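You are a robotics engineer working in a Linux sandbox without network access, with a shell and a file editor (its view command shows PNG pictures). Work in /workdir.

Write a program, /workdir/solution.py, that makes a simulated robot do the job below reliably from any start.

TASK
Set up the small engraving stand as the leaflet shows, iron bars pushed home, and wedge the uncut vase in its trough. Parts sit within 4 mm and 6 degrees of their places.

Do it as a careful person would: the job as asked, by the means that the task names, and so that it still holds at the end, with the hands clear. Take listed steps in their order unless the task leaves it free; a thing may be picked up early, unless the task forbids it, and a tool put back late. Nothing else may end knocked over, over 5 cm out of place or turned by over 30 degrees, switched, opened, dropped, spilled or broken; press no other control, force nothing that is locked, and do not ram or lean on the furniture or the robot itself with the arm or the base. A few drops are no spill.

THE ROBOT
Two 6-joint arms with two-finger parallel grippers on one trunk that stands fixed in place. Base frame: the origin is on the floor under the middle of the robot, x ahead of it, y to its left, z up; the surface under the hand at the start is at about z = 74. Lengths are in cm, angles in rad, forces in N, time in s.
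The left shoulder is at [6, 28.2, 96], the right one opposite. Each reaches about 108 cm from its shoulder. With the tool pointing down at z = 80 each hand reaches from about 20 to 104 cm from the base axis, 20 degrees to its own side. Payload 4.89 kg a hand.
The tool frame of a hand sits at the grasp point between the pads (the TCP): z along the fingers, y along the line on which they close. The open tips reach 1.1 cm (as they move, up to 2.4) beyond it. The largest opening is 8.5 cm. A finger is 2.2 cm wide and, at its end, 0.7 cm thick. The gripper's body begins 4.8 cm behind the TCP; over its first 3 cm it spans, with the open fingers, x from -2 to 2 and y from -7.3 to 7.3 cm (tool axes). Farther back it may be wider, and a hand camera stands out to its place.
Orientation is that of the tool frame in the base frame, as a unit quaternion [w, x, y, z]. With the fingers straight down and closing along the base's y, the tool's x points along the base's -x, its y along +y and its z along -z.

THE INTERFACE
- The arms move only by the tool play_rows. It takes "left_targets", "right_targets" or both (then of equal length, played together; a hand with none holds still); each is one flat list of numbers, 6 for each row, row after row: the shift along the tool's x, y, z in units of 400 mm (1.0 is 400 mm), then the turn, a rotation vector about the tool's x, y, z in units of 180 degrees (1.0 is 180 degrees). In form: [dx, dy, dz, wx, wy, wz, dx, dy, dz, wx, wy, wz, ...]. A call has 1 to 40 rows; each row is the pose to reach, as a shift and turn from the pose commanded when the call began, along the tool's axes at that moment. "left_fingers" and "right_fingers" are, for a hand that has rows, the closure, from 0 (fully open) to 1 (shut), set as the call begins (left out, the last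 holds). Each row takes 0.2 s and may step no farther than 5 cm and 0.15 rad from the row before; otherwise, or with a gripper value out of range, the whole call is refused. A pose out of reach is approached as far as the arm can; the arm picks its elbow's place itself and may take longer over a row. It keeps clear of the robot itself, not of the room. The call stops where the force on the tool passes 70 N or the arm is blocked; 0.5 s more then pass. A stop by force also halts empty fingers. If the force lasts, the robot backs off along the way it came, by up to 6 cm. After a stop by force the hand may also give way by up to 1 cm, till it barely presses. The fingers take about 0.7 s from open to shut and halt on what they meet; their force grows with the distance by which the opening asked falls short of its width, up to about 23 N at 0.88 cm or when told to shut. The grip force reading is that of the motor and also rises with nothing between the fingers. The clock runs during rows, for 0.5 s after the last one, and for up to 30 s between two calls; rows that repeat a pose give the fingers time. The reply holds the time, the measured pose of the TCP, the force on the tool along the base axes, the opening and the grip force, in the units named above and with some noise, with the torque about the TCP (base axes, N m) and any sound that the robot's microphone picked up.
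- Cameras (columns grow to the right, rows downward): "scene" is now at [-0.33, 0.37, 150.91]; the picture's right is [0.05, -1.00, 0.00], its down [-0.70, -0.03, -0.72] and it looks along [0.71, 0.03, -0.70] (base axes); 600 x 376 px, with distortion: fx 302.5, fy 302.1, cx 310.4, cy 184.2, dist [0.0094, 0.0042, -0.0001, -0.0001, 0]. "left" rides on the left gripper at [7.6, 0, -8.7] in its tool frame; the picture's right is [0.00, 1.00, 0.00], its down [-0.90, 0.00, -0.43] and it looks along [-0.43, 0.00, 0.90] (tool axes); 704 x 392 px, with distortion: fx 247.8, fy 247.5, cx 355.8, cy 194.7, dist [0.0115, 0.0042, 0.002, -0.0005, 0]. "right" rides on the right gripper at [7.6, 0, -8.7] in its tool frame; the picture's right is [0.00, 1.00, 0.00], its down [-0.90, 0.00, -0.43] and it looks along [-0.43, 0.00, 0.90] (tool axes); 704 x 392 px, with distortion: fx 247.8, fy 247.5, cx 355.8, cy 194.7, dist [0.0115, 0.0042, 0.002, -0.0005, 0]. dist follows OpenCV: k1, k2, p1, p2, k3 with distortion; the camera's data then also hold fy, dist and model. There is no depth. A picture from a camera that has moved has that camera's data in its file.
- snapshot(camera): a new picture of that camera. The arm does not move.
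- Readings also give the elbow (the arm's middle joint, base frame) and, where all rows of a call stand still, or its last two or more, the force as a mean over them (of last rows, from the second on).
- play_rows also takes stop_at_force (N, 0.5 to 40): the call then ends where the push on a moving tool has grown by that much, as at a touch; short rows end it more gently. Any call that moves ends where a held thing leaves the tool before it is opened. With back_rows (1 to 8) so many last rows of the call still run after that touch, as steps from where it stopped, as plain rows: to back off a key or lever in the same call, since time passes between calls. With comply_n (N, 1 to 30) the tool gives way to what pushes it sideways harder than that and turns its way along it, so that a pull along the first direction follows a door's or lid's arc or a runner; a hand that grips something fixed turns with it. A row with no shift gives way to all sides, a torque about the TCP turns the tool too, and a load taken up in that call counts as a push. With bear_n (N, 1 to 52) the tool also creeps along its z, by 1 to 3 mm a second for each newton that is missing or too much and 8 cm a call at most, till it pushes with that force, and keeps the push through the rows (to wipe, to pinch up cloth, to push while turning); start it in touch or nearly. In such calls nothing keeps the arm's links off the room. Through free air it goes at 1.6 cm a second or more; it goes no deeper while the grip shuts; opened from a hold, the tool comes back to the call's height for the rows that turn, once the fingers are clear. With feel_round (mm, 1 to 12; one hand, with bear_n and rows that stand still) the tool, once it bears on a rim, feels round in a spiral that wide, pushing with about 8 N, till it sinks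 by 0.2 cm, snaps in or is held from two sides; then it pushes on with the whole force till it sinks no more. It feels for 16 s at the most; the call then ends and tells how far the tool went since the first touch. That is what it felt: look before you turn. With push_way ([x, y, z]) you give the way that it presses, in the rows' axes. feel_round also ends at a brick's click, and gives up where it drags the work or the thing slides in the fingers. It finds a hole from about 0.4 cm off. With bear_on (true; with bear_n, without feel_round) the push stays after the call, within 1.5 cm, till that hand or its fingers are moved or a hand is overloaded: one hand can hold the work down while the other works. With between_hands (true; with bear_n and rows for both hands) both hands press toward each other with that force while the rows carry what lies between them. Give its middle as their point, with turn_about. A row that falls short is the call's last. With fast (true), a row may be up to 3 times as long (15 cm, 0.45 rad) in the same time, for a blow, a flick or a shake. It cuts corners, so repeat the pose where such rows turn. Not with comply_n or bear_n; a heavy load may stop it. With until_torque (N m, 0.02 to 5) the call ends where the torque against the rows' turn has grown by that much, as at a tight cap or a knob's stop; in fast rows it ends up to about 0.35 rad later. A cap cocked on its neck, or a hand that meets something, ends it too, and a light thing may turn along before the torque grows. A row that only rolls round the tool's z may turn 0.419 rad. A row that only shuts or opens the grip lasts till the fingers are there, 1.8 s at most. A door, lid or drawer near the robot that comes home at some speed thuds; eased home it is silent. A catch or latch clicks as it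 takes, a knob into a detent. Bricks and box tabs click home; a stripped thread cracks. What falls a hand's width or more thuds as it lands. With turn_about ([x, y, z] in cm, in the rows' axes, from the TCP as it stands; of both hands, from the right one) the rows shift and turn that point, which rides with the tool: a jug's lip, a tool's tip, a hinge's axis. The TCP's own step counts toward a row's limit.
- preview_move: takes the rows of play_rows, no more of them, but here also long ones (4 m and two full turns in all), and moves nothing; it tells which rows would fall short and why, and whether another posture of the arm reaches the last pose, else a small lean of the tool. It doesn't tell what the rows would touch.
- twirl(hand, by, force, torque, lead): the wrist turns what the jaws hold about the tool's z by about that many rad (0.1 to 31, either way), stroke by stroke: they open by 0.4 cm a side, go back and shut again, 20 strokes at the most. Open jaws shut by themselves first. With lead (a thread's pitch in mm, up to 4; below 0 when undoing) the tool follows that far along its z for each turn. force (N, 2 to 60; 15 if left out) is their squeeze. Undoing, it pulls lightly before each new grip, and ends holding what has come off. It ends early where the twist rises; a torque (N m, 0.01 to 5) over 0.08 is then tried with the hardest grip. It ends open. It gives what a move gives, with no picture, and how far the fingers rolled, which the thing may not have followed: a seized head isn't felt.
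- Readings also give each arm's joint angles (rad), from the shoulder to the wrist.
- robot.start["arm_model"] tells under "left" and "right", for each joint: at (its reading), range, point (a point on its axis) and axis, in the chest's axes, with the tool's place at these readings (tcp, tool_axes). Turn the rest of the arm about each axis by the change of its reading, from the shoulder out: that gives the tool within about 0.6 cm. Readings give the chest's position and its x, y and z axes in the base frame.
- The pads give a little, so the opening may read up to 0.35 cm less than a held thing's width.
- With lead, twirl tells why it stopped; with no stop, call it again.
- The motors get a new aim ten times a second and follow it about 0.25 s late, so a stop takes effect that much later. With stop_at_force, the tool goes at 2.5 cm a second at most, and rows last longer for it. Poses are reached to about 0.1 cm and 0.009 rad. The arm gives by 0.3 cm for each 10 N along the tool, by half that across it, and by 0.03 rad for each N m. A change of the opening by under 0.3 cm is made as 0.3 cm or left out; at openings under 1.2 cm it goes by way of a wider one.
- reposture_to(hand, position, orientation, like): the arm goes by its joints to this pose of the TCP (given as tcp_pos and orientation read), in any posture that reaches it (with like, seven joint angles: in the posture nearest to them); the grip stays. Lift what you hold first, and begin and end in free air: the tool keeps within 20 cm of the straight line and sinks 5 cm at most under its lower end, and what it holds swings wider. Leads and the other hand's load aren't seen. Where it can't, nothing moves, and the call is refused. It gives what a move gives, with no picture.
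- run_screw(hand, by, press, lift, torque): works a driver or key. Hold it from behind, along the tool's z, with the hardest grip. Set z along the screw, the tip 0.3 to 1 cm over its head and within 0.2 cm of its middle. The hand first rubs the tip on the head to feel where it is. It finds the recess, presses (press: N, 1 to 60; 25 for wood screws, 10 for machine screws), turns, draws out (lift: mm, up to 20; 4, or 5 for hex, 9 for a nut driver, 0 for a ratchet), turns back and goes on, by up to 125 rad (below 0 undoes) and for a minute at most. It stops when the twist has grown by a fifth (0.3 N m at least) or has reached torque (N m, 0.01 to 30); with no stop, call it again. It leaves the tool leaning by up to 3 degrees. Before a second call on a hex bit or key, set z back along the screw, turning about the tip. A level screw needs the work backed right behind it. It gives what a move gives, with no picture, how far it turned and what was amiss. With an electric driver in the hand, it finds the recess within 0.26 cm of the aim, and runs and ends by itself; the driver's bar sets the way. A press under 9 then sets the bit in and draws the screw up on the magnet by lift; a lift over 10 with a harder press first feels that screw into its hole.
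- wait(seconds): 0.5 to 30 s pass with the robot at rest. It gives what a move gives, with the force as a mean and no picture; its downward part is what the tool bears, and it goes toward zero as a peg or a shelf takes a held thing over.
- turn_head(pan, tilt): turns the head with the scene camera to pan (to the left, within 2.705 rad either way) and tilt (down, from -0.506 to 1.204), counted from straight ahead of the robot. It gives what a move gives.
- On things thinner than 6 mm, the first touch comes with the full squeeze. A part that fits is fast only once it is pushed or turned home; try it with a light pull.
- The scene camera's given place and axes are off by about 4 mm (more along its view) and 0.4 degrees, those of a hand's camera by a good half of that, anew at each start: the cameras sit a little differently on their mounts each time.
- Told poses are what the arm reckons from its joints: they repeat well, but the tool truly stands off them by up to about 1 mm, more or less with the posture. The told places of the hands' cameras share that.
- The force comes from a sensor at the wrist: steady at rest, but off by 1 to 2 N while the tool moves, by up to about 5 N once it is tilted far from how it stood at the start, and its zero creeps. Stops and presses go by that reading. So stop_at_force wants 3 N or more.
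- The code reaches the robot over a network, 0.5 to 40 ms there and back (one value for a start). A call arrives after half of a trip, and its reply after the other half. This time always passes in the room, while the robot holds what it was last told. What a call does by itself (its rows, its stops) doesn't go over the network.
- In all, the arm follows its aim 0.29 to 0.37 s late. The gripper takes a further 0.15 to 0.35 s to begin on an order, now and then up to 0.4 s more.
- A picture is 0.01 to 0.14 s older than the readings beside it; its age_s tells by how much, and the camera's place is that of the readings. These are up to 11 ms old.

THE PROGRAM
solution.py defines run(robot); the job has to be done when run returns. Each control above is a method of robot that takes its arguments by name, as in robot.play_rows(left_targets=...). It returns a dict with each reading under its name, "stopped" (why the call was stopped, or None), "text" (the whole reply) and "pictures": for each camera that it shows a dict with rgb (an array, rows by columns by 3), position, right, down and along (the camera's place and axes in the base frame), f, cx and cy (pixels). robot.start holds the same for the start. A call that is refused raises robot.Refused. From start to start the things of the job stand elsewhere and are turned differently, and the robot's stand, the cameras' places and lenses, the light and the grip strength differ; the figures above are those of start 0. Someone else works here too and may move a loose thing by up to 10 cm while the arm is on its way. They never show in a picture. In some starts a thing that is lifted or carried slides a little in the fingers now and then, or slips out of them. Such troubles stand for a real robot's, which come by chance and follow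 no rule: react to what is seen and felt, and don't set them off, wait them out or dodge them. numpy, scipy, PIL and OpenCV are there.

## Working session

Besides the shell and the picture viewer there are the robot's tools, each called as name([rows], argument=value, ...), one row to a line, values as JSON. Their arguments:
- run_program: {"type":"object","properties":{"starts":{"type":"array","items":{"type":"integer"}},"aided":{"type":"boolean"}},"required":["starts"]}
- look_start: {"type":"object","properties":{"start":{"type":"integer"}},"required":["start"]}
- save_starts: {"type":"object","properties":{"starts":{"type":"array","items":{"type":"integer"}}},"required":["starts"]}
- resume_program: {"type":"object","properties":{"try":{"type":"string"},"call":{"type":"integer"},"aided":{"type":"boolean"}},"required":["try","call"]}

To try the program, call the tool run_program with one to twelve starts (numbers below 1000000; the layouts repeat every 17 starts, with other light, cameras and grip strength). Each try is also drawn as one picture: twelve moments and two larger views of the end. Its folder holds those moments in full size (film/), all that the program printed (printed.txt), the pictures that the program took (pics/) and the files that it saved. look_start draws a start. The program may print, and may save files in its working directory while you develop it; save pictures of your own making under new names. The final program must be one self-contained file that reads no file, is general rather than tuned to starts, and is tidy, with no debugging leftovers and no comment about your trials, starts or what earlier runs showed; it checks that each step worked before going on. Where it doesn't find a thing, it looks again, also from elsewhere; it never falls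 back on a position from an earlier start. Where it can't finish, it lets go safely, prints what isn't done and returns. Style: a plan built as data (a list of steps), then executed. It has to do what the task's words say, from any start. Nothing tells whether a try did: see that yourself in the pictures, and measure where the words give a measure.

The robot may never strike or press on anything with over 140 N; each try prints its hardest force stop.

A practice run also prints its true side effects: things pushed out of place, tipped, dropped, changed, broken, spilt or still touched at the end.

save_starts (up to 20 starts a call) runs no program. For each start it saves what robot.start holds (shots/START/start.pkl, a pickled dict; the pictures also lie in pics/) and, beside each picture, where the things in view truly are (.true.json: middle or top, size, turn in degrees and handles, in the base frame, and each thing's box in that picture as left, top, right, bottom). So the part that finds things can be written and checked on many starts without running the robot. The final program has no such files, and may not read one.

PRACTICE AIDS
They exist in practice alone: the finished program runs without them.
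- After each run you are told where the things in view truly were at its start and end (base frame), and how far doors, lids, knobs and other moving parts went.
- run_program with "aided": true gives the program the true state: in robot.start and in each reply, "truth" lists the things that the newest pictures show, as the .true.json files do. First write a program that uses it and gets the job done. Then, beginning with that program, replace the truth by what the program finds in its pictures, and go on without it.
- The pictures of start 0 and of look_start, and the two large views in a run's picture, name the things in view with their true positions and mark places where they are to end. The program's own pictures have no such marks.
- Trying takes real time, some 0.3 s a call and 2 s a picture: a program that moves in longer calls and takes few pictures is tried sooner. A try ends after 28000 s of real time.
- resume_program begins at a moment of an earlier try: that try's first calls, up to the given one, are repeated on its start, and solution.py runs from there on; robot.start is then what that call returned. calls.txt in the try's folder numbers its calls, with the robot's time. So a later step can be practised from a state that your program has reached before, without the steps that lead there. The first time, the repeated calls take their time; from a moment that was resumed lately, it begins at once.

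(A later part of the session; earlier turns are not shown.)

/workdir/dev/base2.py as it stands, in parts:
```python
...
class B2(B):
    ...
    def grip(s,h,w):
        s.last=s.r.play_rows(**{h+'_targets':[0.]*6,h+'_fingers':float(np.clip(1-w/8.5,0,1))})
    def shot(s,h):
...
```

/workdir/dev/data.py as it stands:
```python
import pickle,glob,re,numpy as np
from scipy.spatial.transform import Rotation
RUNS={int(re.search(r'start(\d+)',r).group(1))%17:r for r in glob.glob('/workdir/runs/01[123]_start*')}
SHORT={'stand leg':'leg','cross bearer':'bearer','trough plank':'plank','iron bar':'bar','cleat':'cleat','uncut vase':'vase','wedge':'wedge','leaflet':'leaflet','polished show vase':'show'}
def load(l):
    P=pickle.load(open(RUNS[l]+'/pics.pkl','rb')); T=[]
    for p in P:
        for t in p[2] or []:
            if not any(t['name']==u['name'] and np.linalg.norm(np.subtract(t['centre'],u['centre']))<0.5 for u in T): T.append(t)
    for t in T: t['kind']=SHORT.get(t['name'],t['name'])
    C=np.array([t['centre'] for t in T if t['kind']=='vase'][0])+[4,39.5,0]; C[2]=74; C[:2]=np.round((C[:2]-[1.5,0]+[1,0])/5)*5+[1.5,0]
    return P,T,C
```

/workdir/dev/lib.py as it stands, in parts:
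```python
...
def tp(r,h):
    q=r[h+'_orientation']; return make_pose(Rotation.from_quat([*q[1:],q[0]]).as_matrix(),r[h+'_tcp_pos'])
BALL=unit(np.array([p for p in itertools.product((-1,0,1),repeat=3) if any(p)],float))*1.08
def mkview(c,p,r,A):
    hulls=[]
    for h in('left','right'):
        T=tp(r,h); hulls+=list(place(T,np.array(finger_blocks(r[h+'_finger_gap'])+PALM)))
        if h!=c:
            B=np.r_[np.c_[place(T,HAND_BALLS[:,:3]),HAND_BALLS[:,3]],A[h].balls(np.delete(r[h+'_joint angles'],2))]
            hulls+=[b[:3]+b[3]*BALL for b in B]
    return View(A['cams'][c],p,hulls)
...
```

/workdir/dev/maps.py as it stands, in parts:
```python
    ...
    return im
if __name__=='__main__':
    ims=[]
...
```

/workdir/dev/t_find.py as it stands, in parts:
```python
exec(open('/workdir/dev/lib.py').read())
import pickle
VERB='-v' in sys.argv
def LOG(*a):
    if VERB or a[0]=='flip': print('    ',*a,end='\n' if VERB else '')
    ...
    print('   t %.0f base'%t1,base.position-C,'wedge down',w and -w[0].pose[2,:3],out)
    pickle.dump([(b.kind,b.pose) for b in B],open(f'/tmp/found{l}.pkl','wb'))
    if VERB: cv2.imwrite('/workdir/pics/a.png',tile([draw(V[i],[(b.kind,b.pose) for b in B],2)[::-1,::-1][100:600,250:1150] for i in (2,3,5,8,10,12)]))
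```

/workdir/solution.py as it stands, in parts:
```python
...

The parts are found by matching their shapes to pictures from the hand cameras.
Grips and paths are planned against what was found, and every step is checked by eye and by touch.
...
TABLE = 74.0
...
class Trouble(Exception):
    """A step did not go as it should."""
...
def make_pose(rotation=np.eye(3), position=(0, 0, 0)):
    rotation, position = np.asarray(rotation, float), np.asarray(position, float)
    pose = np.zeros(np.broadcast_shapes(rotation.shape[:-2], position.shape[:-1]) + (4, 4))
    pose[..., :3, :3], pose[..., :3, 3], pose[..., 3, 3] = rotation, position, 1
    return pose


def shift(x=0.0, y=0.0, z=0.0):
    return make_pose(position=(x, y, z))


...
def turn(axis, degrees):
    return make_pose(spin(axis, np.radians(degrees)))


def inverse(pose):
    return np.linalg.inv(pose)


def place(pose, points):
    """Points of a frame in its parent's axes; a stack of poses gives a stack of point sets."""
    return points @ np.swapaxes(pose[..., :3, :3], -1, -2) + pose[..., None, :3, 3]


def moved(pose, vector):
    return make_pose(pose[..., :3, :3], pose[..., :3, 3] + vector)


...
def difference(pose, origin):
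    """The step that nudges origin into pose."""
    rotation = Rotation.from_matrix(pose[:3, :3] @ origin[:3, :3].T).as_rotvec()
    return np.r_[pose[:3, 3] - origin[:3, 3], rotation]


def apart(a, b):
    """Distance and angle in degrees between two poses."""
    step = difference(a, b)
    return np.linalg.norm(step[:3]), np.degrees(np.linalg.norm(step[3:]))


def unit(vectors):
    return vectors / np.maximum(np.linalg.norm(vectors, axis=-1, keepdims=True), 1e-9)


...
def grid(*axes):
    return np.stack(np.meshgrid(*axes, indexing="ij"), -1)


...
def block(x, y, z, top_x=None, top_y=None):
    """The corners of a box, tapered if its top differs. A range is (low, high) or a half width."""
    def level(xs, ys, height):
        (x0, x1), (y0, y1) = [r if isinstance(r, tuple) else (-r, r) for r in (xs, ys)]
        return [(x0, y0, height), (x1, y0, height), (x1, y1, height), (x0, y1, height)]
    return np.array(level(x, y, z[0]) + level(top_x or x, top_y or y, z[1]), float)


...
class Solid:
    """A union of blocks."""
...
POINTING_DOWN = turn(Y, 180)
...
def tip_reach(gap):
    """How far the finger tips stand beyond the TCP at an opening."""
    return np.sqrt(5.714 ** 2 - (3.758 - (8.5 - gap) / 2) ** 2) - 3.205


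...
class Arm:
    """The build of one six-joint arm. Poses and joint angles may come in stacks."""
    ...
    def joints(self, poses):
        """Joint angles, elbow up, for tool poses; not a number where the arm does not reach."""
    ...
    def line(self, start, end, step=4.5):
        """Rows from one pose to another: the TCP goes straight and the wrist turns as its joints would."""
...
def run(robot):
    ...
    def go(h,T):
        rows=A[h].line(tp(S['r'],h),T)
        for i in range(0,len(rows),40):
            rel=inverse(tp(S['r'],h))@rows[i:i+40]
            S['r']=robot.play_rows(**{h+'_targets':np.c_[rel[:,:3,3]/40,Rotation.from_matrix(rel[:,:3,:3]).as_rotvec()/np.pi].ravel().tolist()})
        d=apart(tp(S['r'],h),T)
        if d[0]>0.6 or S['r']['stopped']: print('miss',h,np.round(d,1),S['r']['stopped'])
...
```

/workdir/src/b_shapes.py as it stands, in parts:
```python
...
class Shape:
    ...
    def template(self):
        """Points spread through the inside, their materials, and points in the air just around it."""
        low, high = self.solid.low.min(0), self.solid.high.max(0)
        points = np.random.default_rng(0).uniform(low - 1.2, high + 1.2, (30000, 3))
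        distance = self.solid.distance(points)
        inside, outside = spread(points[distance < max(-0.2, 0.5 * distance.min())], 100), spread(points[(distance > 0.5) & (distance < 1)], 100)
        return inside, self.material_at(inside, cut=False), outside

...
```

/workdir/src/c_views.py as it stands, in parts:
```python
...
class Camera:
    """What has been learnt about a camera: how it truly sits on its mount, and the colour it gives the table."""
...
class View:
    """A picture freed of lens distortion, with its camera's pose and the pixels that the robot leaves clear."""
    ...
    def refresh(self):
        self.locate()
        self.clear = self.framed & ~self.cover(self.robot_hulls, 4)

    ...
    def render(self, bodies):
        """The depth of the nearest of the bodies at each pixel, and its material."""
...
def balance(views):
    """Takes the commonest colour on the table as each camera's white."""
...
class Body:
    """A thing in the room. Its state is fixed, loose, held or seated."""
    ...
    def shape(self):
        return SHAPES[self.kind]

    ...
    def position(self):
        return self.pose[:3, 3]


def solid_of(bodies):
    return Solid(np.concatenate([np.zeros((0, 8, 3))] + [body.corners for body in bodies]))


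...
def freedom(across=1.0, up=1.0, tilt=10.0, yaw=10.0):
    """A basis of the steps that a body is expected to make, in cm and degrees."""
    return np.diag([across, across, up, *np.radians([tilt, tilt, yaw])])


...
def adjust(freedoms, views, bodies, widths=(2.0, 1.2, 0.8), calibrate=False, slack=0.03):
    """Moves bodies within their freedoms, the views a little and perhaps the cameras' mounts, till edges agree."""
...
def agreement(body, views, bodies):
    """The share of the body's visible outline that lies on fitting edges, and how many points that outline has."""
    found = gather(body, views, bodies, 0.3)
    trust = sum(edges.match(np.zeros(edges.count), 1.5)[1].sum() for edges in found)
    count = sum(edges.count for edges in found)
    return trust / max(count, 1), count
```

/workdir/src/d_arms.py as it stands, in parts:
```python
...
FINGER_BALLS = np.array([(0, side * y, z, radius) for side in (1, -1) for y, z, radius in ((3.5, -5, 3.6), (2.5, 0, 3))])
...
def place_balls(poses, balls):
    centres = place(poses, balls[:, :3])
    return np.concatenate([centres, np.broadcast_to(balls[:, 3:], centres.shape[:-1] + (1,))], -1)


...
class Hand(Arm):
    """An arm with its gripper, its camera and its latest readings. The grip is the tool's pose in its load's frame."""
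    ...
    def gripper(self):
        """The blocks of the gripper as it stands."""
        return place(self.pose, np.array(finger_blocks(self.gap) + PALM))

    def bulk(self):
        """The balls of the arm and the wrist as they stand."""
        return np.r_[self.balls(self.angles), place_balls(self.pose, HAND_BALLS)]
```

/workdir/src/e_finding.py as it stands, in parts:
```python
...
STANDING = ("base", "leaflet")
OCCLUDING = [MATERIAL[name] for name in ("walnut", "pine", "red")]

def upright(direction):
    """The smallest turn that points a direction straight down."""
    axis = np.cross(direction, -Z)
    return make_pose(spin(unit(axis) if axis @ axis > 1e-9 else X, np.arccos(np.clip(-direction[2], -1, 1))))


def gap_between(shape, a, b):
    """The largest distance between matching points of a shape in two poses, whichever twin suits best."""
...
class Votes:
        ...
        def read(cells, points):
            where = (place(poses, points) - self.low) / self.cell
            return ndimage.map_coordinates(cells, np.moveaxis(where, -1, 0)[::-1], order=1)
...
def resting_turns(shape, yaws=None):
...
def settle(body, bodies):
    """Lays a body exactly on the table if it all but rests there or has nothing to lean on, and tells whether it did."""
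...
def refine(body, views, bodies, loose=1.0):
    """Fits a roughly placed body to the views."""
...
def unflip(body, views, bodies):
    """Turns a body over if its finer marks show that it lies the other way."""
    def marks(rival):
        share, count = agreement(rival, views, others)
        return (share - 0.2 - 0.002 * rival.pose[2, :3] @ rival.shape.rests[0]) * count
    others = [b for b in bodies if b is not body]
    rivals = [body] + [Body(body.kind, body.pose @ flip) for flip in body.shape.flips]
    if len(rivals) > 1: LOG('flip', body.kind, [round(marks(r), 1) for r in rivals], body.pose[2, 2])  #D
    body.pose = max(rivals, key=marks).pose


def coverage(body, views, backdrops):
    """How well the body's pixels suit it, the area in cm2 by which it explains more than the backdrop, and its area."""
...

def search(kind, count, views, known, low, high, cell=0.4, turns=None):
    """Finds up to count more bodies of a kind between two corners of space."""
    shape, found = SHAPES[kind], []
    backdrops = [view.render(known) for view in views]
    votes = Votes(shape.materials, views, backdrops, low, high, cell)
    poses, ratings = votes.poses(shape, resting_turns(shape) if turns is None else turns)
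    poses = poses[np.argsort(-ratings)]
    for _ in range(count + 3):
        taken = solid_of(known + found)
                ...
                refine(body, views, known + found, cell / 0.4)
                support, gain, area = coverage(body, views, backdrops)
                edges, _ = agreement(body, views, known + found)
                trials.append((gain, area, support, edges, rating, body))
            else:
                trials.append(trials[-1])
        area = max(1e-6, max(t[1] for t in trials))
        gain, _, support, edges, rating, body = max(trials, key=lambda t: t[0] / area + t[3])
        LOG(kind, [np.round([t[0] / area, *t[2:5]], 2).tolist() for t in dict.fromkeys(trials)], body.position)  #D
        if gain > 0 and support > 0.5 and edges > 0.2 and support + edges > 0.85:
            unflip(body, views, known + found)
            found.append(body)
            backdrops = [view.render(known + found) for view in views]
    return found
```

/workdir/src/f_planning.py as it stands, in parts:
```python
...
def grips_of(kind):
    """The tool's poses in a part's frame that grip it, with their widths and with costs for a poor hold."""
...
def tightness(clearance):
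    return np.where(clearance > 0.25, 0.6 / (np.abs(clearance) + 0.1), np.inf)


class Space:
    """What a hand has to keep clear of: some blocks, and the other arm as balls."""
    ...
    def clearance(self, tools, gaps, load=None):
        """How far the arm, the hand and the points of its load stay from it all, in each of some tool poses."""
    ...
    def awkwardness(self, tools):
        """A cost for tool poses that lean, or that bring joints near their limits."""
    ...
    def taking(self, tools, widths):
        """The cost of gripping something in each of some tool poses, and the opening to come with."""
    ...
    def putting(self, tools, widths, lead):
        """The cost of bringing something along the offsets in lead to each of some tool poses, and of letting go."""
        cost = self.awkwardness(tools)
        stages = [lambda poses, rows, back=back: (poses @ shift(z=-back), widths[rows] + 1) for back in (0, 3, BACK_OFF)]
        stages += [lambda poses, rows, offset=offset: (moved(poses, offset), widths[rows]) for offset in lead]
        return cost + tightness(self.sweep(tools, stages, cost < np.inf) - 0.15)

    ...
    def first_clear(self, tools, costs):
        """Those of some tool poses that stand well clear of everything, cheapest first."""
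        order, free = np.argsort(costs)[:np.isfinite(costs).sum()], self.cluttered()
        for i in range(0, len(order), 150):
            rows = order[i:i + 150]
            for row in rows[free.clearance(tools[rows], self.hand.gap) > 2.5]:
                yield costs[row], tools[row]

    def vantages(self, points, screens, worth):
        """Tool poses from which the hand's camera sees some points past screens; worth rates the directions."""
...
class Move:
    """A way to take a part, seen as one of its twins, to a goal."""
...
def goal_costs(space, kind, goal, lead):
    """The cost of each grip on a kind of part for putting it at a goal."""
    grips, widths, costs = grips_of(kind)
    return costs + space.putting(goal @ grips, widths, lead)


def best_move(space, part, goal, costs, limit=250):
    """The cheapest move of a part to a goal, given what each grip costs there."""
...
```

```bash
cd /workdir && cat > src/g_rig.py <<'EOF'


# ---------------------------------------------------------------- driving the robot

BALL = 1.08 * unit(np.array([corner for corner in itertools.product((-1, 0, 1), repeat=3) if any(corner)], float))


class Dropped(Trouble):
    """A part has left the fingers."""


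class Rig:
    """The robot with its two hands and three cameras, and the things known to be around it."""

    def __init__(self, robot):
        self.robot, self.head = robot, Camera("scene")
        self.hands = [Hand(name, robot.start) for name in ("left", "right")]
        self.base, self.bodies = None, []

    def other(self, hand):
        return self.hands[hand is self.hands[0]]

    def space(self, hand, without=(), extra=()):
        """What the hand has to keep clear of, leaving out its load and some other bodies."""
        bodies = [body for body in self.bodies if body is not hand.load and body not in without] + list(extra)
        blocks = [place(self.base.pose, FURNITURE) if self.base else CLUTTER[None] - 12 * Z] + [body.corners for body in bodies]
        blocks += [place(body.pose, LEAFLET_FOLD[None]) for body in bodies if body.kind == "leaflet"]
        other = self.other(hand)
        return Space(hand, np.concatenate(blocks), np.r_[other.bulk(), place_balls(other.pose, FINGER_BALLS)])

    def play(self, hand, poses, gap=None, **options):
        """Takes the hand through some poses, and tells whether it was stopped on the way."""
        if gap is not None:
            options[f"{hand.name}_fingers"] = float(np.clip(1 - gap / 8.5, 0, 1))
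        for i in range(0, len(poses), 40):
            rows = inverse(hand.pose) @ np.array(poses[i:i + 40])
            rows = np.c_[rows[:, :3, 3] / 40, Rotation.from_matrix(rows[:, :3, :3]).as_rotvec() / np.pi]
            try:
                reply = self.robot.play_rows(**{f"{hand.name}_targets": rows.ravel().tolist()}, **options)
            except self.robot.Refused as refusal:
                raise Trouble(f"a move was refused: {refusal}") from refusal
            for each in self.hands:
                each.read(reply)
            self.reply = reply  #D
            if reply["stopped"] and "as much as was asked" not in reply["stopped"]: LOG("stopped", hand.name, reply["stopped"], hand.pose[:3, 3], hand.force)  #D
            if hand.load and hand.gap < hand.width - 0.7:
                kind = hand.load.kind
                self.bodies.remove(hand.load)
                hand.load = None
                raise Dropped(f"the {kind} slipped out of the fingers")
            if reply["stopped"]:
                return True
        return False

    def fingers(self, hand, gap):
        self.play(hand, [hand.pose] * 4, gap)

    def arrive(self, hand, rows, **options):
        """Takes the hand through some rows and makes sure that it got to the last."""
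        stopped = self.play(hand, [*rows, rows[-1]], **options)
        distance, angle = apart(hand.pose, rows[-1])
        if stopped or distance > 1.5 or angle > 5:
            raise Trouble(f"the {hand.name} hand did not get where it was sent")

    def glide(self, hand, pose, step=1.0, **options):
        self.arrive(hand, hand.line(hand.pose, pose, step), **options)

    def feel(self, hand, poses, force, step=0.2):
        """Goes slowly through some poses until something is felt, and tells whether it was."""
        rows = np.concatenate([hand.line(a, b, step) for a, b in zip([hand.pose, *poses], poses)])
        return self.play(hand, rows, stop_at_force=force)

    def route(self, hand, pose, gap=None):
        load = place(inverse(hand.grip), hand.load.shape.points) if hand.load else None
        return self.space(hand).route(hand.pose, pose, hand.gap if gap is None else gap, load, 3.0 if hand.load else 4.0)

    def travel(self, hand, pose, gap=None):
        """Takes the hand to a pose by a clear way, and sets its opening as it starts."""
        rows = self.route(hand, pose, gap)
        if rows is None:
            raise Trouble(f"there is no clear way for the {hand.name} hand")
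        self.arrive(hand, rows, gap=gap)

    def visit(self, hand, choices):
        """Takes the hand to the first of some poses that it has a way to, and tells whether there was one."""
        for _, pose in itertools.islice(choices, 0, 40, 4):
            rows = self.route(hand, pose)
            if rows is not None:
                self.arrive(hand, rows)
                return True
        return False

    def park(self, hand):
        if apart(hand.pose, hand.rest)[0] > 3:
            self.travel(hand, hand.rest, 8.5)

    def look(self, camera):
        picture = self.robot.snapshot(camera=camera.name)
        self.truth = picture.get("truth")  #D
        hulls = [corners for hand in self.hands for corners in hand.gripper()]
        hulls += [ball[:3] + ball[3] * BALL for hand in self.hands if hand.camera is not camera for ball in hand.bulk()]
        return View(camera, picture["pictures"][camera.name], hulls)
EOF
cat > src/h_job.py <<'EOF'


# ---------------------------------------------------------------- the plan


@dataclass(eq=False)
class Step:
    """Puts a part of some kind at its seat, given in the base board's frame.

    The part comes along the offsets in lead and rests on the parts of the steps named in on.
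    One that is let go short of its seat is then pushed home.
    """
    name: str
    kind: str
    seat: np.ndarray
    lead: tuple
    on: tuple = ()
    short: float = 0.0
    part: Body = None


def make_plan():
    sides, ends = {"left": 8.5, "right": -8.5}, {"rear": 4.5, "front": -4.5}
    across, lying = turn(Z, 90), turn(X, 90)
    return [
        *[Step(f"{end} {side} leg", "leg", shift(x, y, 6.8), [(0, 0, 3.2)])
          for end, x in ends.items() for side, y in sides.items()],
        *[Step(f"{side} bearer", "bearer", shift(0, y, 13.5) @ across, [(0, 0, 3.2)], [f"{end} {side} leg" for end in ends])
          for side, y in sides.items()],
        Step("plank", "plank", shift(0, 0, 15.3) @ across, [(0, 0, 4.6)], ["left bearer", "right bearer"]),
        *[Step(f"{side} bar", "bar", shift(-2.3, y, 14.8) @ across @ lying, [(-10.6, 0, 0)], [f"{side} bearer"], short=3.6)
          for side, y in sides.items()],
        Step("cleat", "cleat", shift(0, 13.45, 18.9) @ across, [(0, 0, 3.4)], ["plank"]),
        Step("vase", "vase", shift(0, 0.15, 19.6) @ lying, [(0, -0.7, 7.2), (0, -0.7, 2.4), (0, 0, 1.4)], ["plank"]),
        Step("wedge", "wedge", shift(0, -13.05, 20.0) @ across, [(0, -1.2, 3.8), (0, 0, 2.8)], ["plank"]),
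    ]


# ---------------------------------------------------------------- keeping track of the parts

PARTS = {"plank": 1, "vase": 1, "wedge": 1, "bearer": 2, "leg": 4, "cleat": 1, "bar": 2}
# Places of a hand camera over the table, about the base board, with the headings of the hand.
ROUNDS = [(-20, 42, 0), (-20, 21, 0), (-20, 0, 0), (-20, -21, 0), (-20, -42, 0), (2, 34, 0), (2, 11, 0), (2, -11, 0),
          (2, -34, 0), (12, 30, -110), (12, -30, 110), (-8, 6, 90), (-8, -6, -90), (14, 8, -150), (14, -8, 150)]


def shown(body, views, bodies):
    """Whether the views show the body where it is thought to be."""
    others = [b for b in bodies if b is not body]
    support = coverage(body, views, [view.render(others) for view in views])[0]
    edges = agreement(body, views, others)[0]
    LOG("   shown", body.kind, "%.2f %.2f" % (support, edges), ERR(body))  #D
    return convincing(support, edges)


class Lookout(Rig):
    """A rig that keeps track of the parts."""

    def __init__(self, robot, plan):
        super().__init__(robot)
        self.plan, self.steps, self.surveys = plan, {step.name: step for step in plan}, 0

    def loose(self, kind=None):
        return [body for body in self.bodies if body.state == "loose" and kind in (None, body.kind)]

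    def seat(self, step):
        """Where a step's part belongs; on a single other part, it goes by where that one is."""
        if len(step.on) == 1 and self.steps[step.on[0]].part:
            support = self.steps[step.on[0]]
            return support.part.pose @ inverse(support.seat) @ step.seat
        return self.base.pose @ step.seat

    def round_views(self, stations):
        """Pictures of the table from above, each by the hand that gets nearest to its station."""
        variants = grid([0, 4, 8, 12, 16], [0, 10, 20], [0, 20, -20, 40, -40]).reshape(-1, 3)
        back, tilt, swing = variants.T
        tours, views = {hand: [] for hand in self.hands}, []
        for eye, heading in stations:
            choices = []
            for hand in self.hands:
                inward = unit((hand.shoulder - eye) * (1, 1, 0)) if eye[1] > hand.shoulder[1] - 12 else Y
                turns = turn(Z, heading + swing) @ turn(Y, -tilt) @ POINTING_DOWN
                tools = moved(turns, eye + back[:, None] * inward - turns[:, :3, :3] @ hand.camera_place[:3, 3])
                costs = back + tilt / 5 + np.abs(swing) / 10 + 3 * (eye[1] * hand.shoulder[1] <= 0)
                choices += [(cost, hand, tool) for cost, tool in itertools.islice(self.space(hand).first_clear(tools, costs), 1)]
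            if choices:
                _, hand, tool = min(choices, key=lambda choice: choice[0])
                tours[hand].append(tool)
        for hand, tour in tours.items():
            while tour:
                tour.sort(key=lambda tool: apart(hand.pose, tool)[0] + 15 * abs(hand.joints(tool)[5] - hand.angles[5]))
                if self.visit(hand, [(0, tour.pop(0))]):
                    views.append(self.look(hand.camera))
            self.park(hand)
        return views

    def find_base(self):
        """Finds the base board roughly: with the head's camera, turning the head if need be, or else with the hands'."""
        turns = resting_turns(SHAPES["base"], (-30, 30))
        for pan in (None, 0.3, -0.3, "hands"):
            if pan == "hands":
                views = self.round_views([(np.array([52, y, 122.0]), 0) for y in (30, 10, -10, -30)])
            else:
                if pan:
                    self.robot.turn_head(pan=pan, tilt=0.8)
                views = [self.look(self.head)]
            balance(views)
            for base in search("base", 1, views, [], (40, -40, TABLE), (100, 30, TABLE + 4), 0.6, turns):
                self.base, base.state = base, "fixed"
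                return
        raise Trouble("the base board is not to be seen")

    def learn_room(self, views):
        """Finds the base board and what is fixed around it, and learns how the hand cameras sit."""
        balance(views)
        middle, turns = self.base.position, resting_turns(SHAPES["base"], (-30, 30))
        found = search("base", 1, views, [], middle - (22, 28, 0), middle + (22, 28, 4), 0.5, turns)
        if not found:
            raise Trouble("the base board is not to be seen from above")
        self.base.pose = found[0].pose
        adjust({self.base: freedom(1, 0.02, 0.02, 2)}, views, [self.base], (4, 3, 2, 1.2), calibrate=True)
        for view in views:
            view.refresh()
        self.bodies = [self.base] + [Body(kind, self.base.pose, "fixed") for kind in FIXTURES]
        middle = self.base.position
        for leaflet in search("leaflet", 1, views, self.bodies, middle + (5, -45, -1), middle + (50, 45, 29), 1.0,
                              resting_turns(SHAPES["leaflet"], (-30, 30))):
            leaflet.state = "fixed"
            self.bodies.append(leaflet)

    def survey(self):
        """Looks the whole table over, checks the known parts and seeks the others. Each survey looks from other places."""
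        for hand in self.hands:
            self.park(hand)
        if not self.base:
            self.find_base()
        first, swing = not self.bodies, (0, 1, -1)[self.surveys % 3]
        unseen = [Body("leaflet", self.base.pose @ shift(30), "fixed")] * first
        self.surveys, self.bodies = self.surveys + 1, self.bodies + unseen
        views = self.round_views([(self.base.position + (x + 3 * swing, y + 5 * swing, 40), heading) for x, y, heading in ROUNDS])
        if first:
            self.bodies = []
            self.learn_room(views)
        self.review(views)
        low, high = self.base.position + (-23, -62, -0.4), self.base.position + (36, 62, 13 if first else 26)
        for tumbled in (False, True):
            for kind, count in PARTS.items():
                missing = count - sum(body.kind == kind for body in self.bodies)
                if missing:
                    self.bodies += search(kind, missing, views, self.bodies, low, high, turns=ANY_TURNS if tumbled else None)
        if first:
            freedoms = {body: freedom(0.5, 0.02, 0.05, 5) if body is self.base or settle(body, self.bodies) else freedom(0.5, 0.5, 5, 5)
                        for body in [self.base] + self.loose() if not isinstance(body.shape, Lathed)}
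            adjust(freedoms, views, self.bodies, (1.2, 0.8), calibrate=True)
            for body in self.bodies:
                if body.kind in FIXTURES:
                    body.pose = self.base.pose
        LOG("survey", len(views), "base", self.base.position, [(b.kind, ERR(b)) for b in self.loose()])  #D
        DUMP("survey", self, views)  #D

    def review(self, views):
        """Checks the known parts against the views, and forgets those that are no longer there."""
        bearing = set()
        for step in reversed(self.plan):
            if step.part and (step.name in bearing or self.in_place(step, views)):
                bearing.update(step.on)
        for body in self.loose():
            refine(body, views, self.bodies, 0.5)
            if not shown(body, views, self.bodies):
                self.bodies.remove(body)

    def in_place(self, step, views):
        """Checks a step's part by eye. One that is off its seat counts as loose again, and one that is gone is forgotten."""
        body, seat = step.part, self.seat(step)
        seen = Body(body.kind, body.pose, "loose")
        others = [b for b in self.bodies if b is not body]
        basis = freedom(0.3, 0.5, 15 / body.shape.radius, 15 / body.shape.radius)
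        if step.short:
            basis = np.c_[freedom(0.06, 0.06, 0.4, 0.4)[:, 1:], np.r_[1.5 * seat[:3, 2], 0, 0, 0]]
        snap(seen, basis, views, others)
        adjust({self.base: freedom(0.01, 0.01, 0.01, 0.01), seen: basis}, views, others + [seen], slack=0.07)
        offset = difference(seen.pose, seat)
        LOG("   in place", step.name, offset[:3], np.degrees(offset[3:]).round(1))  #D
        if shown(seen, views, others):
            if step.short:
                body.pose = moved(seat, (offset[:3] @ seat[:3, 2]) * seat[:3, 2])
                return True
            if gap_between(body.shape, seen.pose, seat) < 0.7:
                return True
            others.append(seen)
        step.part, self.bodies = None, others
        return False
EOF
cat > src/i_work.py <<'EOF'


# ---------------------------------------------------------------- doing the steps

PUT_DOWN = [(0, 0, 2.5)]
PROBES = [(0, 0), (0, 0), (0.25, 0), (-0.25, 0), (0, 0.25), (0, -0.25)]


class Moved(Trouble):
    """A part is not where it was."""


class Fitter(Lookout):
    """A rig that does the steps of a plan."""

    def done(self, step):
        return step.part is not None and apart(step.part.pose, self.seat(step))[0] < (0.3 if step.short else 1.0)

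    def direct_move(self, parts, goal, lead, hands=None):
        """The best way to take any of some parts straight to a goal."""
        moves = []
        for hand, part in itertools.product(hands or self.hands, parts):
            others = solid_of([body for body in self.loose() if body is not part])
            if others.distance(place(goal, part.shape.points)).min() > 0.2:
                space = self.space(hand, [part])
                moves.append(best_move(space, part, goal, goal_costs(space, part.kind, goal, lead)))
        return min(moves, key=lambda move: move.cost, default=Move(np.inf, *[None] * 7))

    def free_places(self, part, rests):
        """Poses in which a part could be laid on the table, well away from everything and from the finished stand."""
        stand = [Body(step.kind, self.base.pose @ step.seat) for step in self.plan]
        solid = solid_of([body for body in self.bodies if body is not part] + stand)
        spots = place(self.base.pose, grid(np.arange(-15, 16, 2.0), np.arange(-52, 53, 2.0), [1.0]).reshape(-1, 3))
        room = np.minimum(solid.distance(spots, 9), 0.5 * solid.distance(spots + 10 * Z, 18))
        merit = room - 0.03 * np.linalg.norm(spots - part.position, axis=1) - 0.05 * np.maximum(spots[:, 0] - 65, 0)
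        for _ in range(4):
            spot = spots[merit.argmax()]
            merit = np.where(np.linalg.norm(spots - spot, axis=1) < 10, -np.inf, merit)
            poses = np.concatenate([turn(Z, np.arange(0, 360, 30)) @ upright(rest) for rest in rests])
            points = place(poses, part.shape.points)
            poses = moved(poses, spot * (1, 1, 0) + (TABLE - points[..., 2].min(1))[:, None] * Z)
            points = place(poses, part.shape.points)
            on_table = place(inverse(self.base.pose), points)[..., 0].min(1) > -20
            yield poses[on_table & (solid.distance(points).min(1) > 1.5)]

    def move_by_table(self, parts, goal, lead):
        """The best way to lay one of some parts on the table so that it can be taken to a goal from there."""
        best = Move(np.inf, *[None] * 7)
        for part in parts:
            grips, widths, holds = grips_of(part.kind)
            spaces = [self.space(hand, [part]) for hand in self.hands]
            finals = [goal_costs(space, part.kind, goal, lead) for space in spaces]
            for places in self.free_places(part, part.shape.rests):
                for pose in places:
                    onward = min(best_move(space, Body(part.kind, pose), goal, costs, 30).cost for space, costs in zip(spaces, finals))
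                    for space in spaces if onward + 3 < best.cost else ():
                        move = best_move(space, part, pose, goal_costs(space, part.kind, pose, PUT_DOWN), 60)
                        move.cost += onward
                        best = min(best, move, key=lambda move: move.cost)
                if best.hand:
                    return best
        return best

    def take(self, move):
        """Looks at a part from just above it, grips it and checks the grip."""
        hand, part = move.hand, move.part
        self.park(self.other(hand))
        self.travel(hand, part.pose @ move.twin @ move.grip @ shift(z=-BACK_OFF), move.opening)
        views, before = [self.look(hand.camera)], part.pose
        basis = freedom(0.25, 0.03, 0.3, 10 / part.shape.radius)
        snap(part, basis, views, self.bodies)
        adjust({part: basis}, views, self.bodies)
        LOG("   hover", part.kind, "moved %.2f" % gap_between(part.shape, part.pose, before))  #D
        DUMP("hover", self, views)  #D
        if not shown(part, views, self.bodies) or gap_between(part.shape, part.pose, before) > 0.8:
            self.bodies.remove(part)
            raise Moved(f"the {part.kind} is not where it was")
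        tool = part.pose @ move.twin @ move.grip
        self.glide(hand, tool @ shift(z=-BACK_OFF + 1))
        touched = self.feel(hand, [tool @ shift(z=-1), tool], 5, 0.45)
        if touched and apart(hand.pose, tool)[0] > 0.4:
            self.glide(hand, tool @ shift(z=-BACK_OFF))
            raise Moved(f"the fingers met something on their way to the {part.kind}")
        self.glide(hand, tool @ shift(z=-0.25) if touched else tool)
        self.fingers(hand, 0)
        LOG("   gripped gap %.2f of %.2f" % (hand.gap, move.width), difference(hand.pose, tool)[:3], hand.force, touched)  #D
        if abs(hand.gap - move.width) > 0.45:
            self.fingers(hand, move.opening)
            self.glide(hand, tool @ shift(z=-BACK_OFF))
            raise Moved(f"the fingers did not close on the {part.kind}")
        hand.load, hand.width, part.state = part, hand.gap, "held"
        hand.grip = inverse(part.pose @ move.twin) @ hand.pose
        part.pose = part.pose @ move.twin

    def watch(self, hand):
        """Brings the other hand's camera to where it sees this hand's load from the side, and gives the cameras that see it."""
        other, part = self.other(hand), hand.load
        screens = Solid(np.r_[solid_of([body for body in self.bodies if body is not part]).corners, hand.gripper()])
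        def worth(directions):
            return (1 + np.abs(directions @ hand.pose[:3, 1])) / 2 * (1 - 0.5 * directions[:, 2] ** 2)
        watching = self.visit(other, self.space(other).vantages(place(part.pose, part.shape.template[0][:40]), screens, worth))
        LOG("   watch", watching, (other.pose @ other.camera_place)[:3, 3] - part.position)  #D
        return [hand.camera] + [other.camera] * watching

    def sight(self, hand, cameras, supports):
        """Measures how the load lies in the fingers, and where the parts are that it is to go on."""
        part, views = hand.load, [self.look(camera) for camera in cameras]
        DUMP("sight", self, views)  #D
        expected, freedoms = part.pose, {self.base: freedom(0.01, 0.01, 0.01, 0.01)}
        for step in supports:
            step.part.pose = self.base.pose @ step.seat
            freedoms[step.part] = freedom(0.08, 0.03, 0.15, 4 / step.part.shape.radius)
        adjust(freedoms, views, self.bodies, slack=0.07)
        for slide in (1, 2.5, 5):
            axes, pads = hand.pose[:3, :3], (hand.pose @ shift(z=tip_reach(hand.gap) - 1.2))[:3, 3]
            turns = axes * np.radians([0.7, 3 * slide, 0.7])
            basis = np.block([[axes * (0.25 * slide, 0.08, 0.25 * slide), np.cross(turns.T, expected[:3, 3] - pads).T],
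                              [np.zeros((3, 3)), turns]])
            part.pose = expected
            snap(part, basis, views, self.bodies)
            adjust({**freedoms, part: basis}, views, self.bodies, slack=0.07)
            LOG("   sight", slide, difference(part.pose, expected)[:3], np.degrees(difference(part.pose, expected)[3:]).round(1), [ERR(s.part) for s in supports])  #D
            if shown(part, views, self.bodies):
                hand.grip = inverse(part.pose) @ hand.pose
                return
        part.pose = expected
        raise Trouble(f"the {part.kind} is not to be seen in the fingers")

    def insert(self, hand, step):
        """Takes the load to the step's seat: it is sighted just before, and then felt in."""
        part, lead = hand.load, np.array(step.lead, float) @ self.base.pose[:3, :3].T
        way = unit(-lead[-1])
        sideways = np.array([self.base.pose[:3, 1], np.cross(way, self.base.pose[:3, 1])])
        def goal():
            return moved(self.seat(step), -step.short * way)
        self.travel(hand, moved(goal(), lead[0]) @ hand.grip)
        cameras = self.watch(hand)
        for probe in PROBES:
            for _ in range(3):
                self.sight(hand, cameras, [self.steps[name] for name in step.on])
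                error = gap_between(part.shape, part.pose, moved(goal(), lead[0]))
                self.glide(hand, moved(goal(), lead[0] + probe @ sideways) @ hand.grip, 0.5, stop_at_force=10)
                if error < 0.6:
                    break
            path = [moved(goal(), offset + probe @ sideways) @ hand.grip for offset in [*lead, (0 if step.short else 0.4) * way]]
            self.feel(hand, path[1:], 9)
            LOG("   insert", step.name, probe, "left %.2f" % ((goal()[:3, 3] - part.position) @ way), hand.force)  #D
            if (goal()[:3, 3] - part.position) @ way < 0.35:
                return cameras, goal()
            for pose in path[-2::-1]:
                if (part.position - (pose @ inverse(hand.grip))[:3, 3]) @ way > 0:
                    self.glide(hand, pose, 0.5)
        raise Trouble(f"the {step.name} does not go in")

    def let_go(self, hand, pose, state):
        part, hand.load = hand.load, None
        part.pose, part.state = pose, state
        self.fingers(hand, hand.width + 1)
        self.glide(hand, hand.pose @ shift(z=-BACK_OFF))
        return part

    def put_down(self, hand, pose):
        """Lays the load on the table, and looks where it has come to rest."""
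        self.travel(hand, moved(pose, PUT_DOWN[0]) @ hand.grip)
        cameras = self.watch(hand)
        self.sight(hand, cameras, [])
        self.glide(hand, moved(pose, PUT_DOWN[0]) @ hand.grip, 0.5, stop_at_force=10)
        self.feel(hand, [moved(pose, -0.8 * Z) @ hand.grip], 4)
        part = self.let_go(hand, hand.load.pose, "loose")
        views = [self.look(camera) for camera in cameras]
        refine(part, views, self.bodies)
        if not shown(part, views, self.bodies):
            self.bodies.remove(part)
            raise Moved(f"the {part.kind} did not stay as it was laid down")

    def fit(self, step):
        """Fetches a part for the step, by way of the table if it has to be gripped anew, and seats it."""
        for hand in self.hands:
            self.park(hand) if hand is not self.busy else None
        lead = np.array(step.lead, float) @ self.base.pose[:3, :3].T
        goal, parts = moved(self.seat(step), step.short * unit(lead[-1])), self.loose(step.kind)
        if not parts:
            raise Moved(f"no {step.kind} is to be seen")
        move = self.direct_move(parts, goal, lead)
        if not move.hand:
            move = self.move_by_table(parts, goal, lead)
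            if not move.hand:
                raise Trouble(f"no grip on the {step.kind} suits")
            LOG(step.name, "by table", DESCRIBE(move))  #D
            self.take(move)
            self.put_down(move.hand, move.goal)
            return
        LOG(step.name, DESCRIBE(move))  #D
        self.take(move)
        cameras, pose = self.insert(move.hand, step)
        step.part = self.let_go(move.hand, pose, "seated")
        views = [self.look(camera) for camera in cameras]
        DUMP("seated", self, views)  #D
        if not self.in_place(step, views):
            raise Moved(f"the {step.name} did not stay in its place")

    def push_home(self, step):
        """Pushes the end of a bar with the back of the shut fingers until its collar meets the cheek."""
        seat = self.seat(step)
        way, choices = seat[:3, 2], []
        end, travel = place(step.part.pose, step.part.shape.ends)[0], (seat[:3, 3] - step.part.position) @ way
        turns = make_pose(self.base.pose[:3, :3]) @ turn(X, [0, 20, -20])[:, None] @ turn(Z, [90, -90]) @ POINTING_DOWN
        tools = moved(turns.reshape(-1, 4, 4), end - 1.35 * way) @ shift(z=1.5 - tip_reach(0))
        for hand in self.hands:
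            space = self.space(hand, [step.part])
            costs = space.awkwardness(tools) + tightness(space.clearance(moved(tools, travel * way), 0))
            choices += [(cost, hand, tool) for cost, tool in zip(costs, tools)]
        _, hand, tool = min(choices, key=lambda choice: choice[0])
        self.park(self.other(hand))
        self.travel(hand, moved(tool, -1.5 * way), 0)
        felt = self.feel(hand, [moved(tool, (travel + 0.7) * way)], 5)
        pushed = (hand.pose[:3, 3] - tool[:3, 3]) @ way
        LOG("   push", step.name, felt, "pushed %.2f of %.2f" % (pushed, travel), hand.force)  #D
        step.part.pose = moved(step.part.pose, np.clip(pushed, 0, travel) * way)
        self.glide(hand, moved(hand.pose, -2.5 * way), 0.5)

    def recover(self, trouble):
        """Frees the hands after some trouble, and looks the table over."""
        for hand in self.hands:
            if hand.load:
                self.park(self.other(hand))
                self.set_aside(hand)
        self.survey()

    def set_aside(self, hand):
        """Lays the load at some free place on the table."""
        part, space = hand.load, self.space(hand)
        for poses in self.free_places(part, part.shape.rests):
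            poses = (poses[:, None] @ part.shape.twins).reshape(-1, 4, 4)
            costs = space.putting(poses @ hand.grip, np.full(len(poses), hand.width), PUT_DOWN)
            if np.isfinite(costs).any():
                return self.put_down(hand, poses[costs.argmin()])
        raise Trouble(f"there is no place to lay the {part.kind}")


def run(robot):
    plan = make_plan()
    fitter = Fitter(robot, plan)
    fitter.busy = None
    HOOK(fitter)  #D
    fitter.survey()
    troubles = 0
    while troubles < 5:
        step = next((step for step in plan if not fitter.done(step)), None)
        try:
            if step is None:
                fitter.survey()
                if all(map(fitter.done, plan)):
                    break
            elif step.part:
                fitter.push_home(step)
            else:
                fitter.fit(step)
        except Trouble as trouble:
            print(f"Trouble: {trouble}")
            troubles += 1
            fitter.recover(trouble)
    print("Not done:", [step.name for step in plan if not fitter.done(step)])
EOF
python - <<'EOF'
p='/workdir/src/e_finding.py'; s=open(p).read()
s=s.replace("if gain > 0 and support > 0.5 and edges > 0.2 and support + edges > 0.85:","if gain > 0 and convincing(support, edges):")
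s=s.replace('''def search(''','''def convincing(support, edges):
    return support > 0.5 and edges > 0.2 and support + edges > 0.85


def search(''')
s=s.replace('''OCCLUDING =''','''ANY_TURNS = make_pose(Rotation.random(500, random_state=0).as_matrix())
OCCLUDING =''')
s=s.replace("        LOG(kind, [np.round","        VLOG(kind, [np.round").replace("if len(rivals) > 1: LOG(","if len(rivals) > 1: VLOG(")
open(p,'w').write(s)
EOF
cat > dev/hooks.py <<'EOF'
import pickle as _pk, time as _time, os as _os
np.set_printoptions(suppress=True, precision=2, linewidth=200)
_S={'rig':None,'n':0,'t0':_time.time(),'truth':[], 'log':None}
_SHORT={'stand leg':'leg','cross bearer':'bearer','trough plank':'plank','iron bar':'bar','cleat':'cleat','uncut vase':'vase','wedge':'wedge'}
def LOG(*a):
    if _S['log'] is None: _S['log']=open('log.txt','w')
    r=getattr(_S['rig'],'reply',None) or {}
    print('[%d %.0f|%.0f]'%(_S['n'],r.get('time',0),_time.process_time()),*a,file=_S['log'],flush=True)
def VLOG(*a): LOG('      v',*a)
def HOOK(rig):
    _S['rig']=rig; look=rig.look
    def l(c):
        v=look(c); _S['n']+=1
        for t in rig.truth or []:
            k=_SHORT.get(t['name']); c=np.array(t['centre'],float)
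            if k: _S['truth']=[u for u in _S['truth'] if u[0]!=k or (u[2]>_S['n']-16 and np.linalg.norm(u[1]-c)>1e-6)]+[(k,c,_S['n'])]
        return v
    rig.look=l
def ERR(b):
    c=[t for t in _S['truth'] if t[0]==b.kind]
    if not c: return ''
    t=min(c,key=lambda t:np.linalg.norm(t[1]-b.position)+0.05*(_S['n']-t[2]))
    return 'err'+str(np.round(b.position-t[1],2))
def DESCRIBE(m):
    t=m.part.pose@m.twin@m.grip; g=m.goal@m.grip; a=lambda t:round(float(np.degrees(np.arccos(-t[2,2].clip(-1,1)))))
    return '%s cost %.1f from %s tilt %d -> %d w %.1f open %.1f at %s'%(m.hand.name,m.cost,m.part.position.round(1),a(t),a(g),m.width,m.opening,(m.grip@shift(z=tip_reach(m.width)))[:3,3].round(1))
def DUMP(tag,rig,views):
    D=dict(tag=tag,bodies=[(b.kind,b.pose,b.state) for b in rig.bodies],truth=rig.truth,hands=[(h.name,h.pose,h.gap,h.grip,h.load and rig.bodies.index(h.load)) for h in rig.hands],
      views=[dict(name=v.camera.name,mount=v.camera.mount,white=v.camera.white,told=v.told,lens=v.lens,png=cv2.imencode('.png',v.rgb)[1],framed=np.packbits(v.framed),hulls=[h.astype(np.float32) for h in v.robot_hulls]) for v in views])
    _pk.dump(D,open('d%03d_%s.pkl'%(_S['n'],tag),'wb'))
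EOF
cat > dev/build.py <<'EOF'
import sys,glob,re
s=''.join(open(f).read() for f in sorted(glob.glob('/workdir/src/[a-y]_*.py')))
if 'final' in sys.argv: s=''.join(l for l in s.splitlines(True) if not l.rstrip().endswith('#D'))
else:
    s+='\n'+open('/workdir/dev/hooks.py').read()
    for f in sys.argv[1:]: s+='\n'+open(f).read()
open('/workdir/solution.py','w').write(s); compile(s,'solution.py','exec'); print(len(s.splitlines()),'lines')
EOF
cat > dev/fake.py <<'EOF'
# kinematic dry run of the planner on the found layouts
exec(open('/workdir/dev/lib.py').read()); exec(open('/workdir/dev/hooks.py').read())
import pickle
QUIET='-q' in sys.argv
def LOG(*a):
    if not a[0].startswith('  ') or (not QUIET and a[0].strip() in('watch',)): print(' ','%.0f'%time.process_time(),*a,flush=True)
DUMP=lambda *a:0
class Fake:
    Refused=KeyError
    def __init__(s,start): s.start=start; s.r=dict(start); s.A={h:Arm(h,start) for h in('left','right')}; s.rows=0; s.calls=0
    def play_rows(s,**k):
        h='left' if 'left_targets' in k else 'right'; R=np.reshape(k[h+'_targets'],(-1,6)); s.rows+=len(R); s.calls+=1
        rel=make_pose(Rotation.from_rotvec(R[:,3:]*np.pi).as_matrix(),R[:,:3]*40); P=np.r_[[np.eye(4)],rel]
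        for a,b in zip(P,P[1:]): d=apart(a,b); assert d[0]<5 and d[1]<8.59,d
        T=tp(s.r,h)@rel; q=s.A[h].joints(T)
        if np.isnan(q).any(): print('   UNREACHABLE rows',h,np.isnan(q[:,0]).sum()); q=np.nan_to_num(q)
        T=T[-1]; s.r[h+'_tcp_pos']=T[:3,3]; s.r[h+'_orientation']=np.roll(Rotation.from_matrix(T[:3,:3]).as_quat(),1); s.r[h+'_joint angles']=np.insert(q[-1],2,0)
        if h+'_fingers' in k: s.r[h+'_finger_gap']=max(8.5*(1-k[h+'_fingers']),s.w)
        s.r['stopped']=None; return s.r
snap=adjust=refine=lambda *a,**k:None
shown=lambda *a:True
def dry(l,edit=None):
    P,T,C=load(l); robot=Fake(P[0][3]|{'pictures':{c:p for c,p,_,_ in P[:3]}}); robot.w=0
    plan=make_plan(); f=Fitter(robot,plan); f.look=lambda c:None; f.busy=None
    B=pickle.load(open(f'/tmp/found{l}.pkl','rb')); 
    f.bodies=[Body(k,shift(*C) if k in FIXTURES+('base',) else p,'loose' if k in PARTS else 'fixed') for k,p in B]; f.base=f.bodies[0]
    for b in f.loose(): settle(b,f.bodies)
    if edit: edit(f)
    take=f.take
    def t(m): robot.w=m.width; take(m); robot.w=0
    f.take=t
    print('layout',l,C)
    for h in f.hands: f.park(h)
    try:
        for n in range(20):
            step=next((s for s in plan if not f.done(s)),None)
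            if not step: break
            f.push_home(step) if step.part else f.fit(step)
    except Trouble as e: print('  TROUBLE',step.name,e)
    print('  rows',robot.rows,'calls',robot.calls)
if __name__=='__main__':
    for l in [int(a) for a in sys.argv[1:] if a[0]!='-'] or range(17): dry(l)
EOF
sed -i 's/^def LOG(\*a):$/def VLOG(*a):/' dev/t_find.py; OMP_NUM_THREADS=1 timeout 500 python dev/fake.py 1
```

```text
layout 1 [ 61.5 -10.   74. ]
  2 rear left leg right cost 1.5 from [ 73.2 -24.6  79.6] tilt 0 -> 0 w 2.8 open 4.8 at [0. 0. 0.]
  2    watch True [-19.46  16.33  11.63]
  3 rear right leg left cost 1.9 from [78.5 24.3 79.6] tilt 0 -> 0 w 2.8 open 4.8 at [ 0.  0. -1.]
  3    watch True [-19.46 -16.3   11.63]
  4 front left leg left cost 1.5 from [59.8 27.  79.6] tilt 0 -> 0 w 2.8 open 4.8 at [0. 0. 0.]
  4    watch True [ 19.41 -16.3   11.63]
  5 front right leg left cost 2.0 from [49.3 28.2 79.6] tilt 0 -> 0 w 2.8 open 4.8 at [0. 0. 0.]
  5    watch True [ 19.41 -16.3   11.63]
  6 left bearer right cost 2.7 from [75.3 -7.2 76.7] tilt 0 -> 0 w 3.2 open 5.2 at [ 0.  -0.  -2.3]
  6    watch True [-4.46 24.98 11.41]
  6 right bearer right cost 2.8 from [ 46.8 -24.2  76.7] tilt 0 -> 0 w 3.2 open 5.2 at [ 0.  -0.  -2.3]
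  6    watch True [-4.46 24.98 11.41]
  6 plank right cost 3.1 from [ 61.6 -41.7  76.1] tilt 15 -> 15 w 5.6 open 6.6 at [-0.3  0.  -0.3]
  6    watch True [-25.41   9.22  12.65]
  7 left bar left cost 4.8 from [52.8 21.6 76. ] tilt 0 -> 0 w 1.0 open 3.0 at [ 0.  -0.5 -2.3]
  7    watch True [  4.32 -25.02  11.85]
  7 right bar right cost 5.3 from [49.9 11.4 74.9] tilt 1 -> 0 w 1.0 open 3.0 at [ 0.  -0.5 -2.3]
  7    watch True [-4.49 24.97 11.85]
  8 cleat right cost 3.1 from [ 50.4 -15.6  77.3] tilt 30 -> 30 w 2.4 open 4.4 at [ 0.  -0.2  0.6]
  8    watch True [14.5  12.19  9.46]
  8 vase right cost 2.9 from [ 57.5 -49.6  77.9] tilt 1 -> 0 w 5.6 open 7.6 at [ 0. -1.  1.]
  8    watch True [-21.52   8.24  10.67]
  11 wedge by table left cost 9.8 from [ 51.9 -32.4  75.4] tilt 0 -> 0 w 2.8 open 4.8 at [-0.4  0.   3.3]
  12    watch True [ 10.67 -17.84  17.73]
  14 wedge by table left cost 9.8 from [54.5 42.  74.6] tilt 0 -> 0 w 2.8 open 4.8 at [-0.4  0.   3.3]
  14    watch False [-28.05 -80.03  44.7 ]
  17 wedge by table left cost 9.8 from [54.5 42.  74.6] tilt 0 -> 0 w 2.8 open 4.8 at [-0.4  0.   3.3]
  17    watch False [-28.05 -80.03  44.7 ]
  19 wedge by table left cost 9.8 from [54.5 42.  74.6] tilt 0 -> 0 w 2.8 open 4.8 at [-0.4  0.   3.3]
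  20    watch False [-28.05 -80.03  44.7 ]
  22 wedge by table left cost 9.8 from [54.5 42.  74.6] tilt 0 -> 0 w 2.8 open 4.8 at [-0.4  0.   3.3]
  22    watch False [-28.05 -80.03  44.7 ]
  25 wedge by table left cost 9.8 from [54.5 42.  74.6] tilt 0 -> 0 w 2.8 open 4.8 at [-0.4  0.   3.3]
  25    watch False [-28.05 -80.03  44.7 ]
  28 wedge by table left cost 9.8 from [54.5 42.  74.6] tilt 0 -> 0 w 2.8 open 4.8 at [-0.4  0.   3.3]
  28    watch False [-28.05 -80.03  44.7 ]
  rows 2795 calls 234
```

```bash
cd /workdir && cat > /tmp/r.py <<'EOF'
import sys; sys.argv=['','-q']; __name__='x'
exec(open('/workdir/dev/fake.py').read())
def mb(self,parts,goal,lead):
    part=parts[0]; g,w,c=grips_of(part.kind); print(part.pose)
    for h in self.hands:
        sp=self.space(h,[part]); gc=goal_costs(sp,part.kind,goal,lead); T=part.pose@g; tk,_=sp.taking(T,w); G=goal@g
        print(h.name,np.isfinite(gc).sum(),np.isfinite(tk).sum())
        for i in np.flatnonzero(np.isfinite(tk)&(G[:,2,2]<-0.4)&(G[:,2,0]>0)&(w==2.8))[:14]:
            print('  z',G[i,:3,2],'tip',(g[i]@shift(z=tip_reach(2.8)))[:3,3],'take %.1f'%tk[i],'awk',sp.awkwardness(G[i:i+1]),'q',h.joints(G[i]),'clear',sp.clearance(G[i:i+1],3.8),sp.clearance(G[i:i+1]@shift(z=-7),3.8))
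        print([ (G[i,:3,2].round(1).tolist(),round(G[i,2,0],1)) for i in np.flatnonzero(np.isfinite(gc)&(w==2.8))[::9]])
    raise Trouble('x')
Fitter.move_by_table=mb
dry(1)
EOF
OMP_NUM_THREADS=1 python /tmp/r.py | tail -n +13 | sed 's/np.float64//g'| cut -c1-400
```

```text
[[ -0.    -0.03  -1.    51.89]
 [ -0.     1.    -0.03 -32.4 ]
 [  1.     0.    -0.    75.4 ]
 [  0.     0.     0.     1.  ]]
left 26 8
[([-0.0, -0.7, -0.7], (0.7)), ([-0.0, -0.3, -1.0], (-0.3)), ([-0.0, -0.5, -0.9], (-0.5))]
right 71 18
  z [-0.   -0.87 -0.5 ] tip [-0.59  0.    0.57] take 2.6 awk [2.06] q [ 0.45  0.62  1.4   1.37  2.47 -0.81] clear [-1.72] [-1.3]
  z [-0.   -0.87 -0.5 ] tip [-0.49  0.    1.97] take 2.6 awk [2.05] q [ 0.45  0.6   1.38  1.34  2.47 -0.81] clear [-1.71] [-1.29]
[([0.0, 1.0, -0.3], (-1.0)), ([0.0, 1.0, -0.3], (1.0)), ([0.0, 1.0, -0.3], (1.0)), ([0.0, 1.0, -0.3], (-1.0)), ([0.0, 0.0, -1.0], (0.0)), ([0.0, 0.7, -0.7], (-0.7)), ([0.0, 0.5, -0.9], (0.5)), ([0.0, 0.7, -0.7], (0.7))]
  TROUBLE wedge x
  rows 1930 calls 155
```

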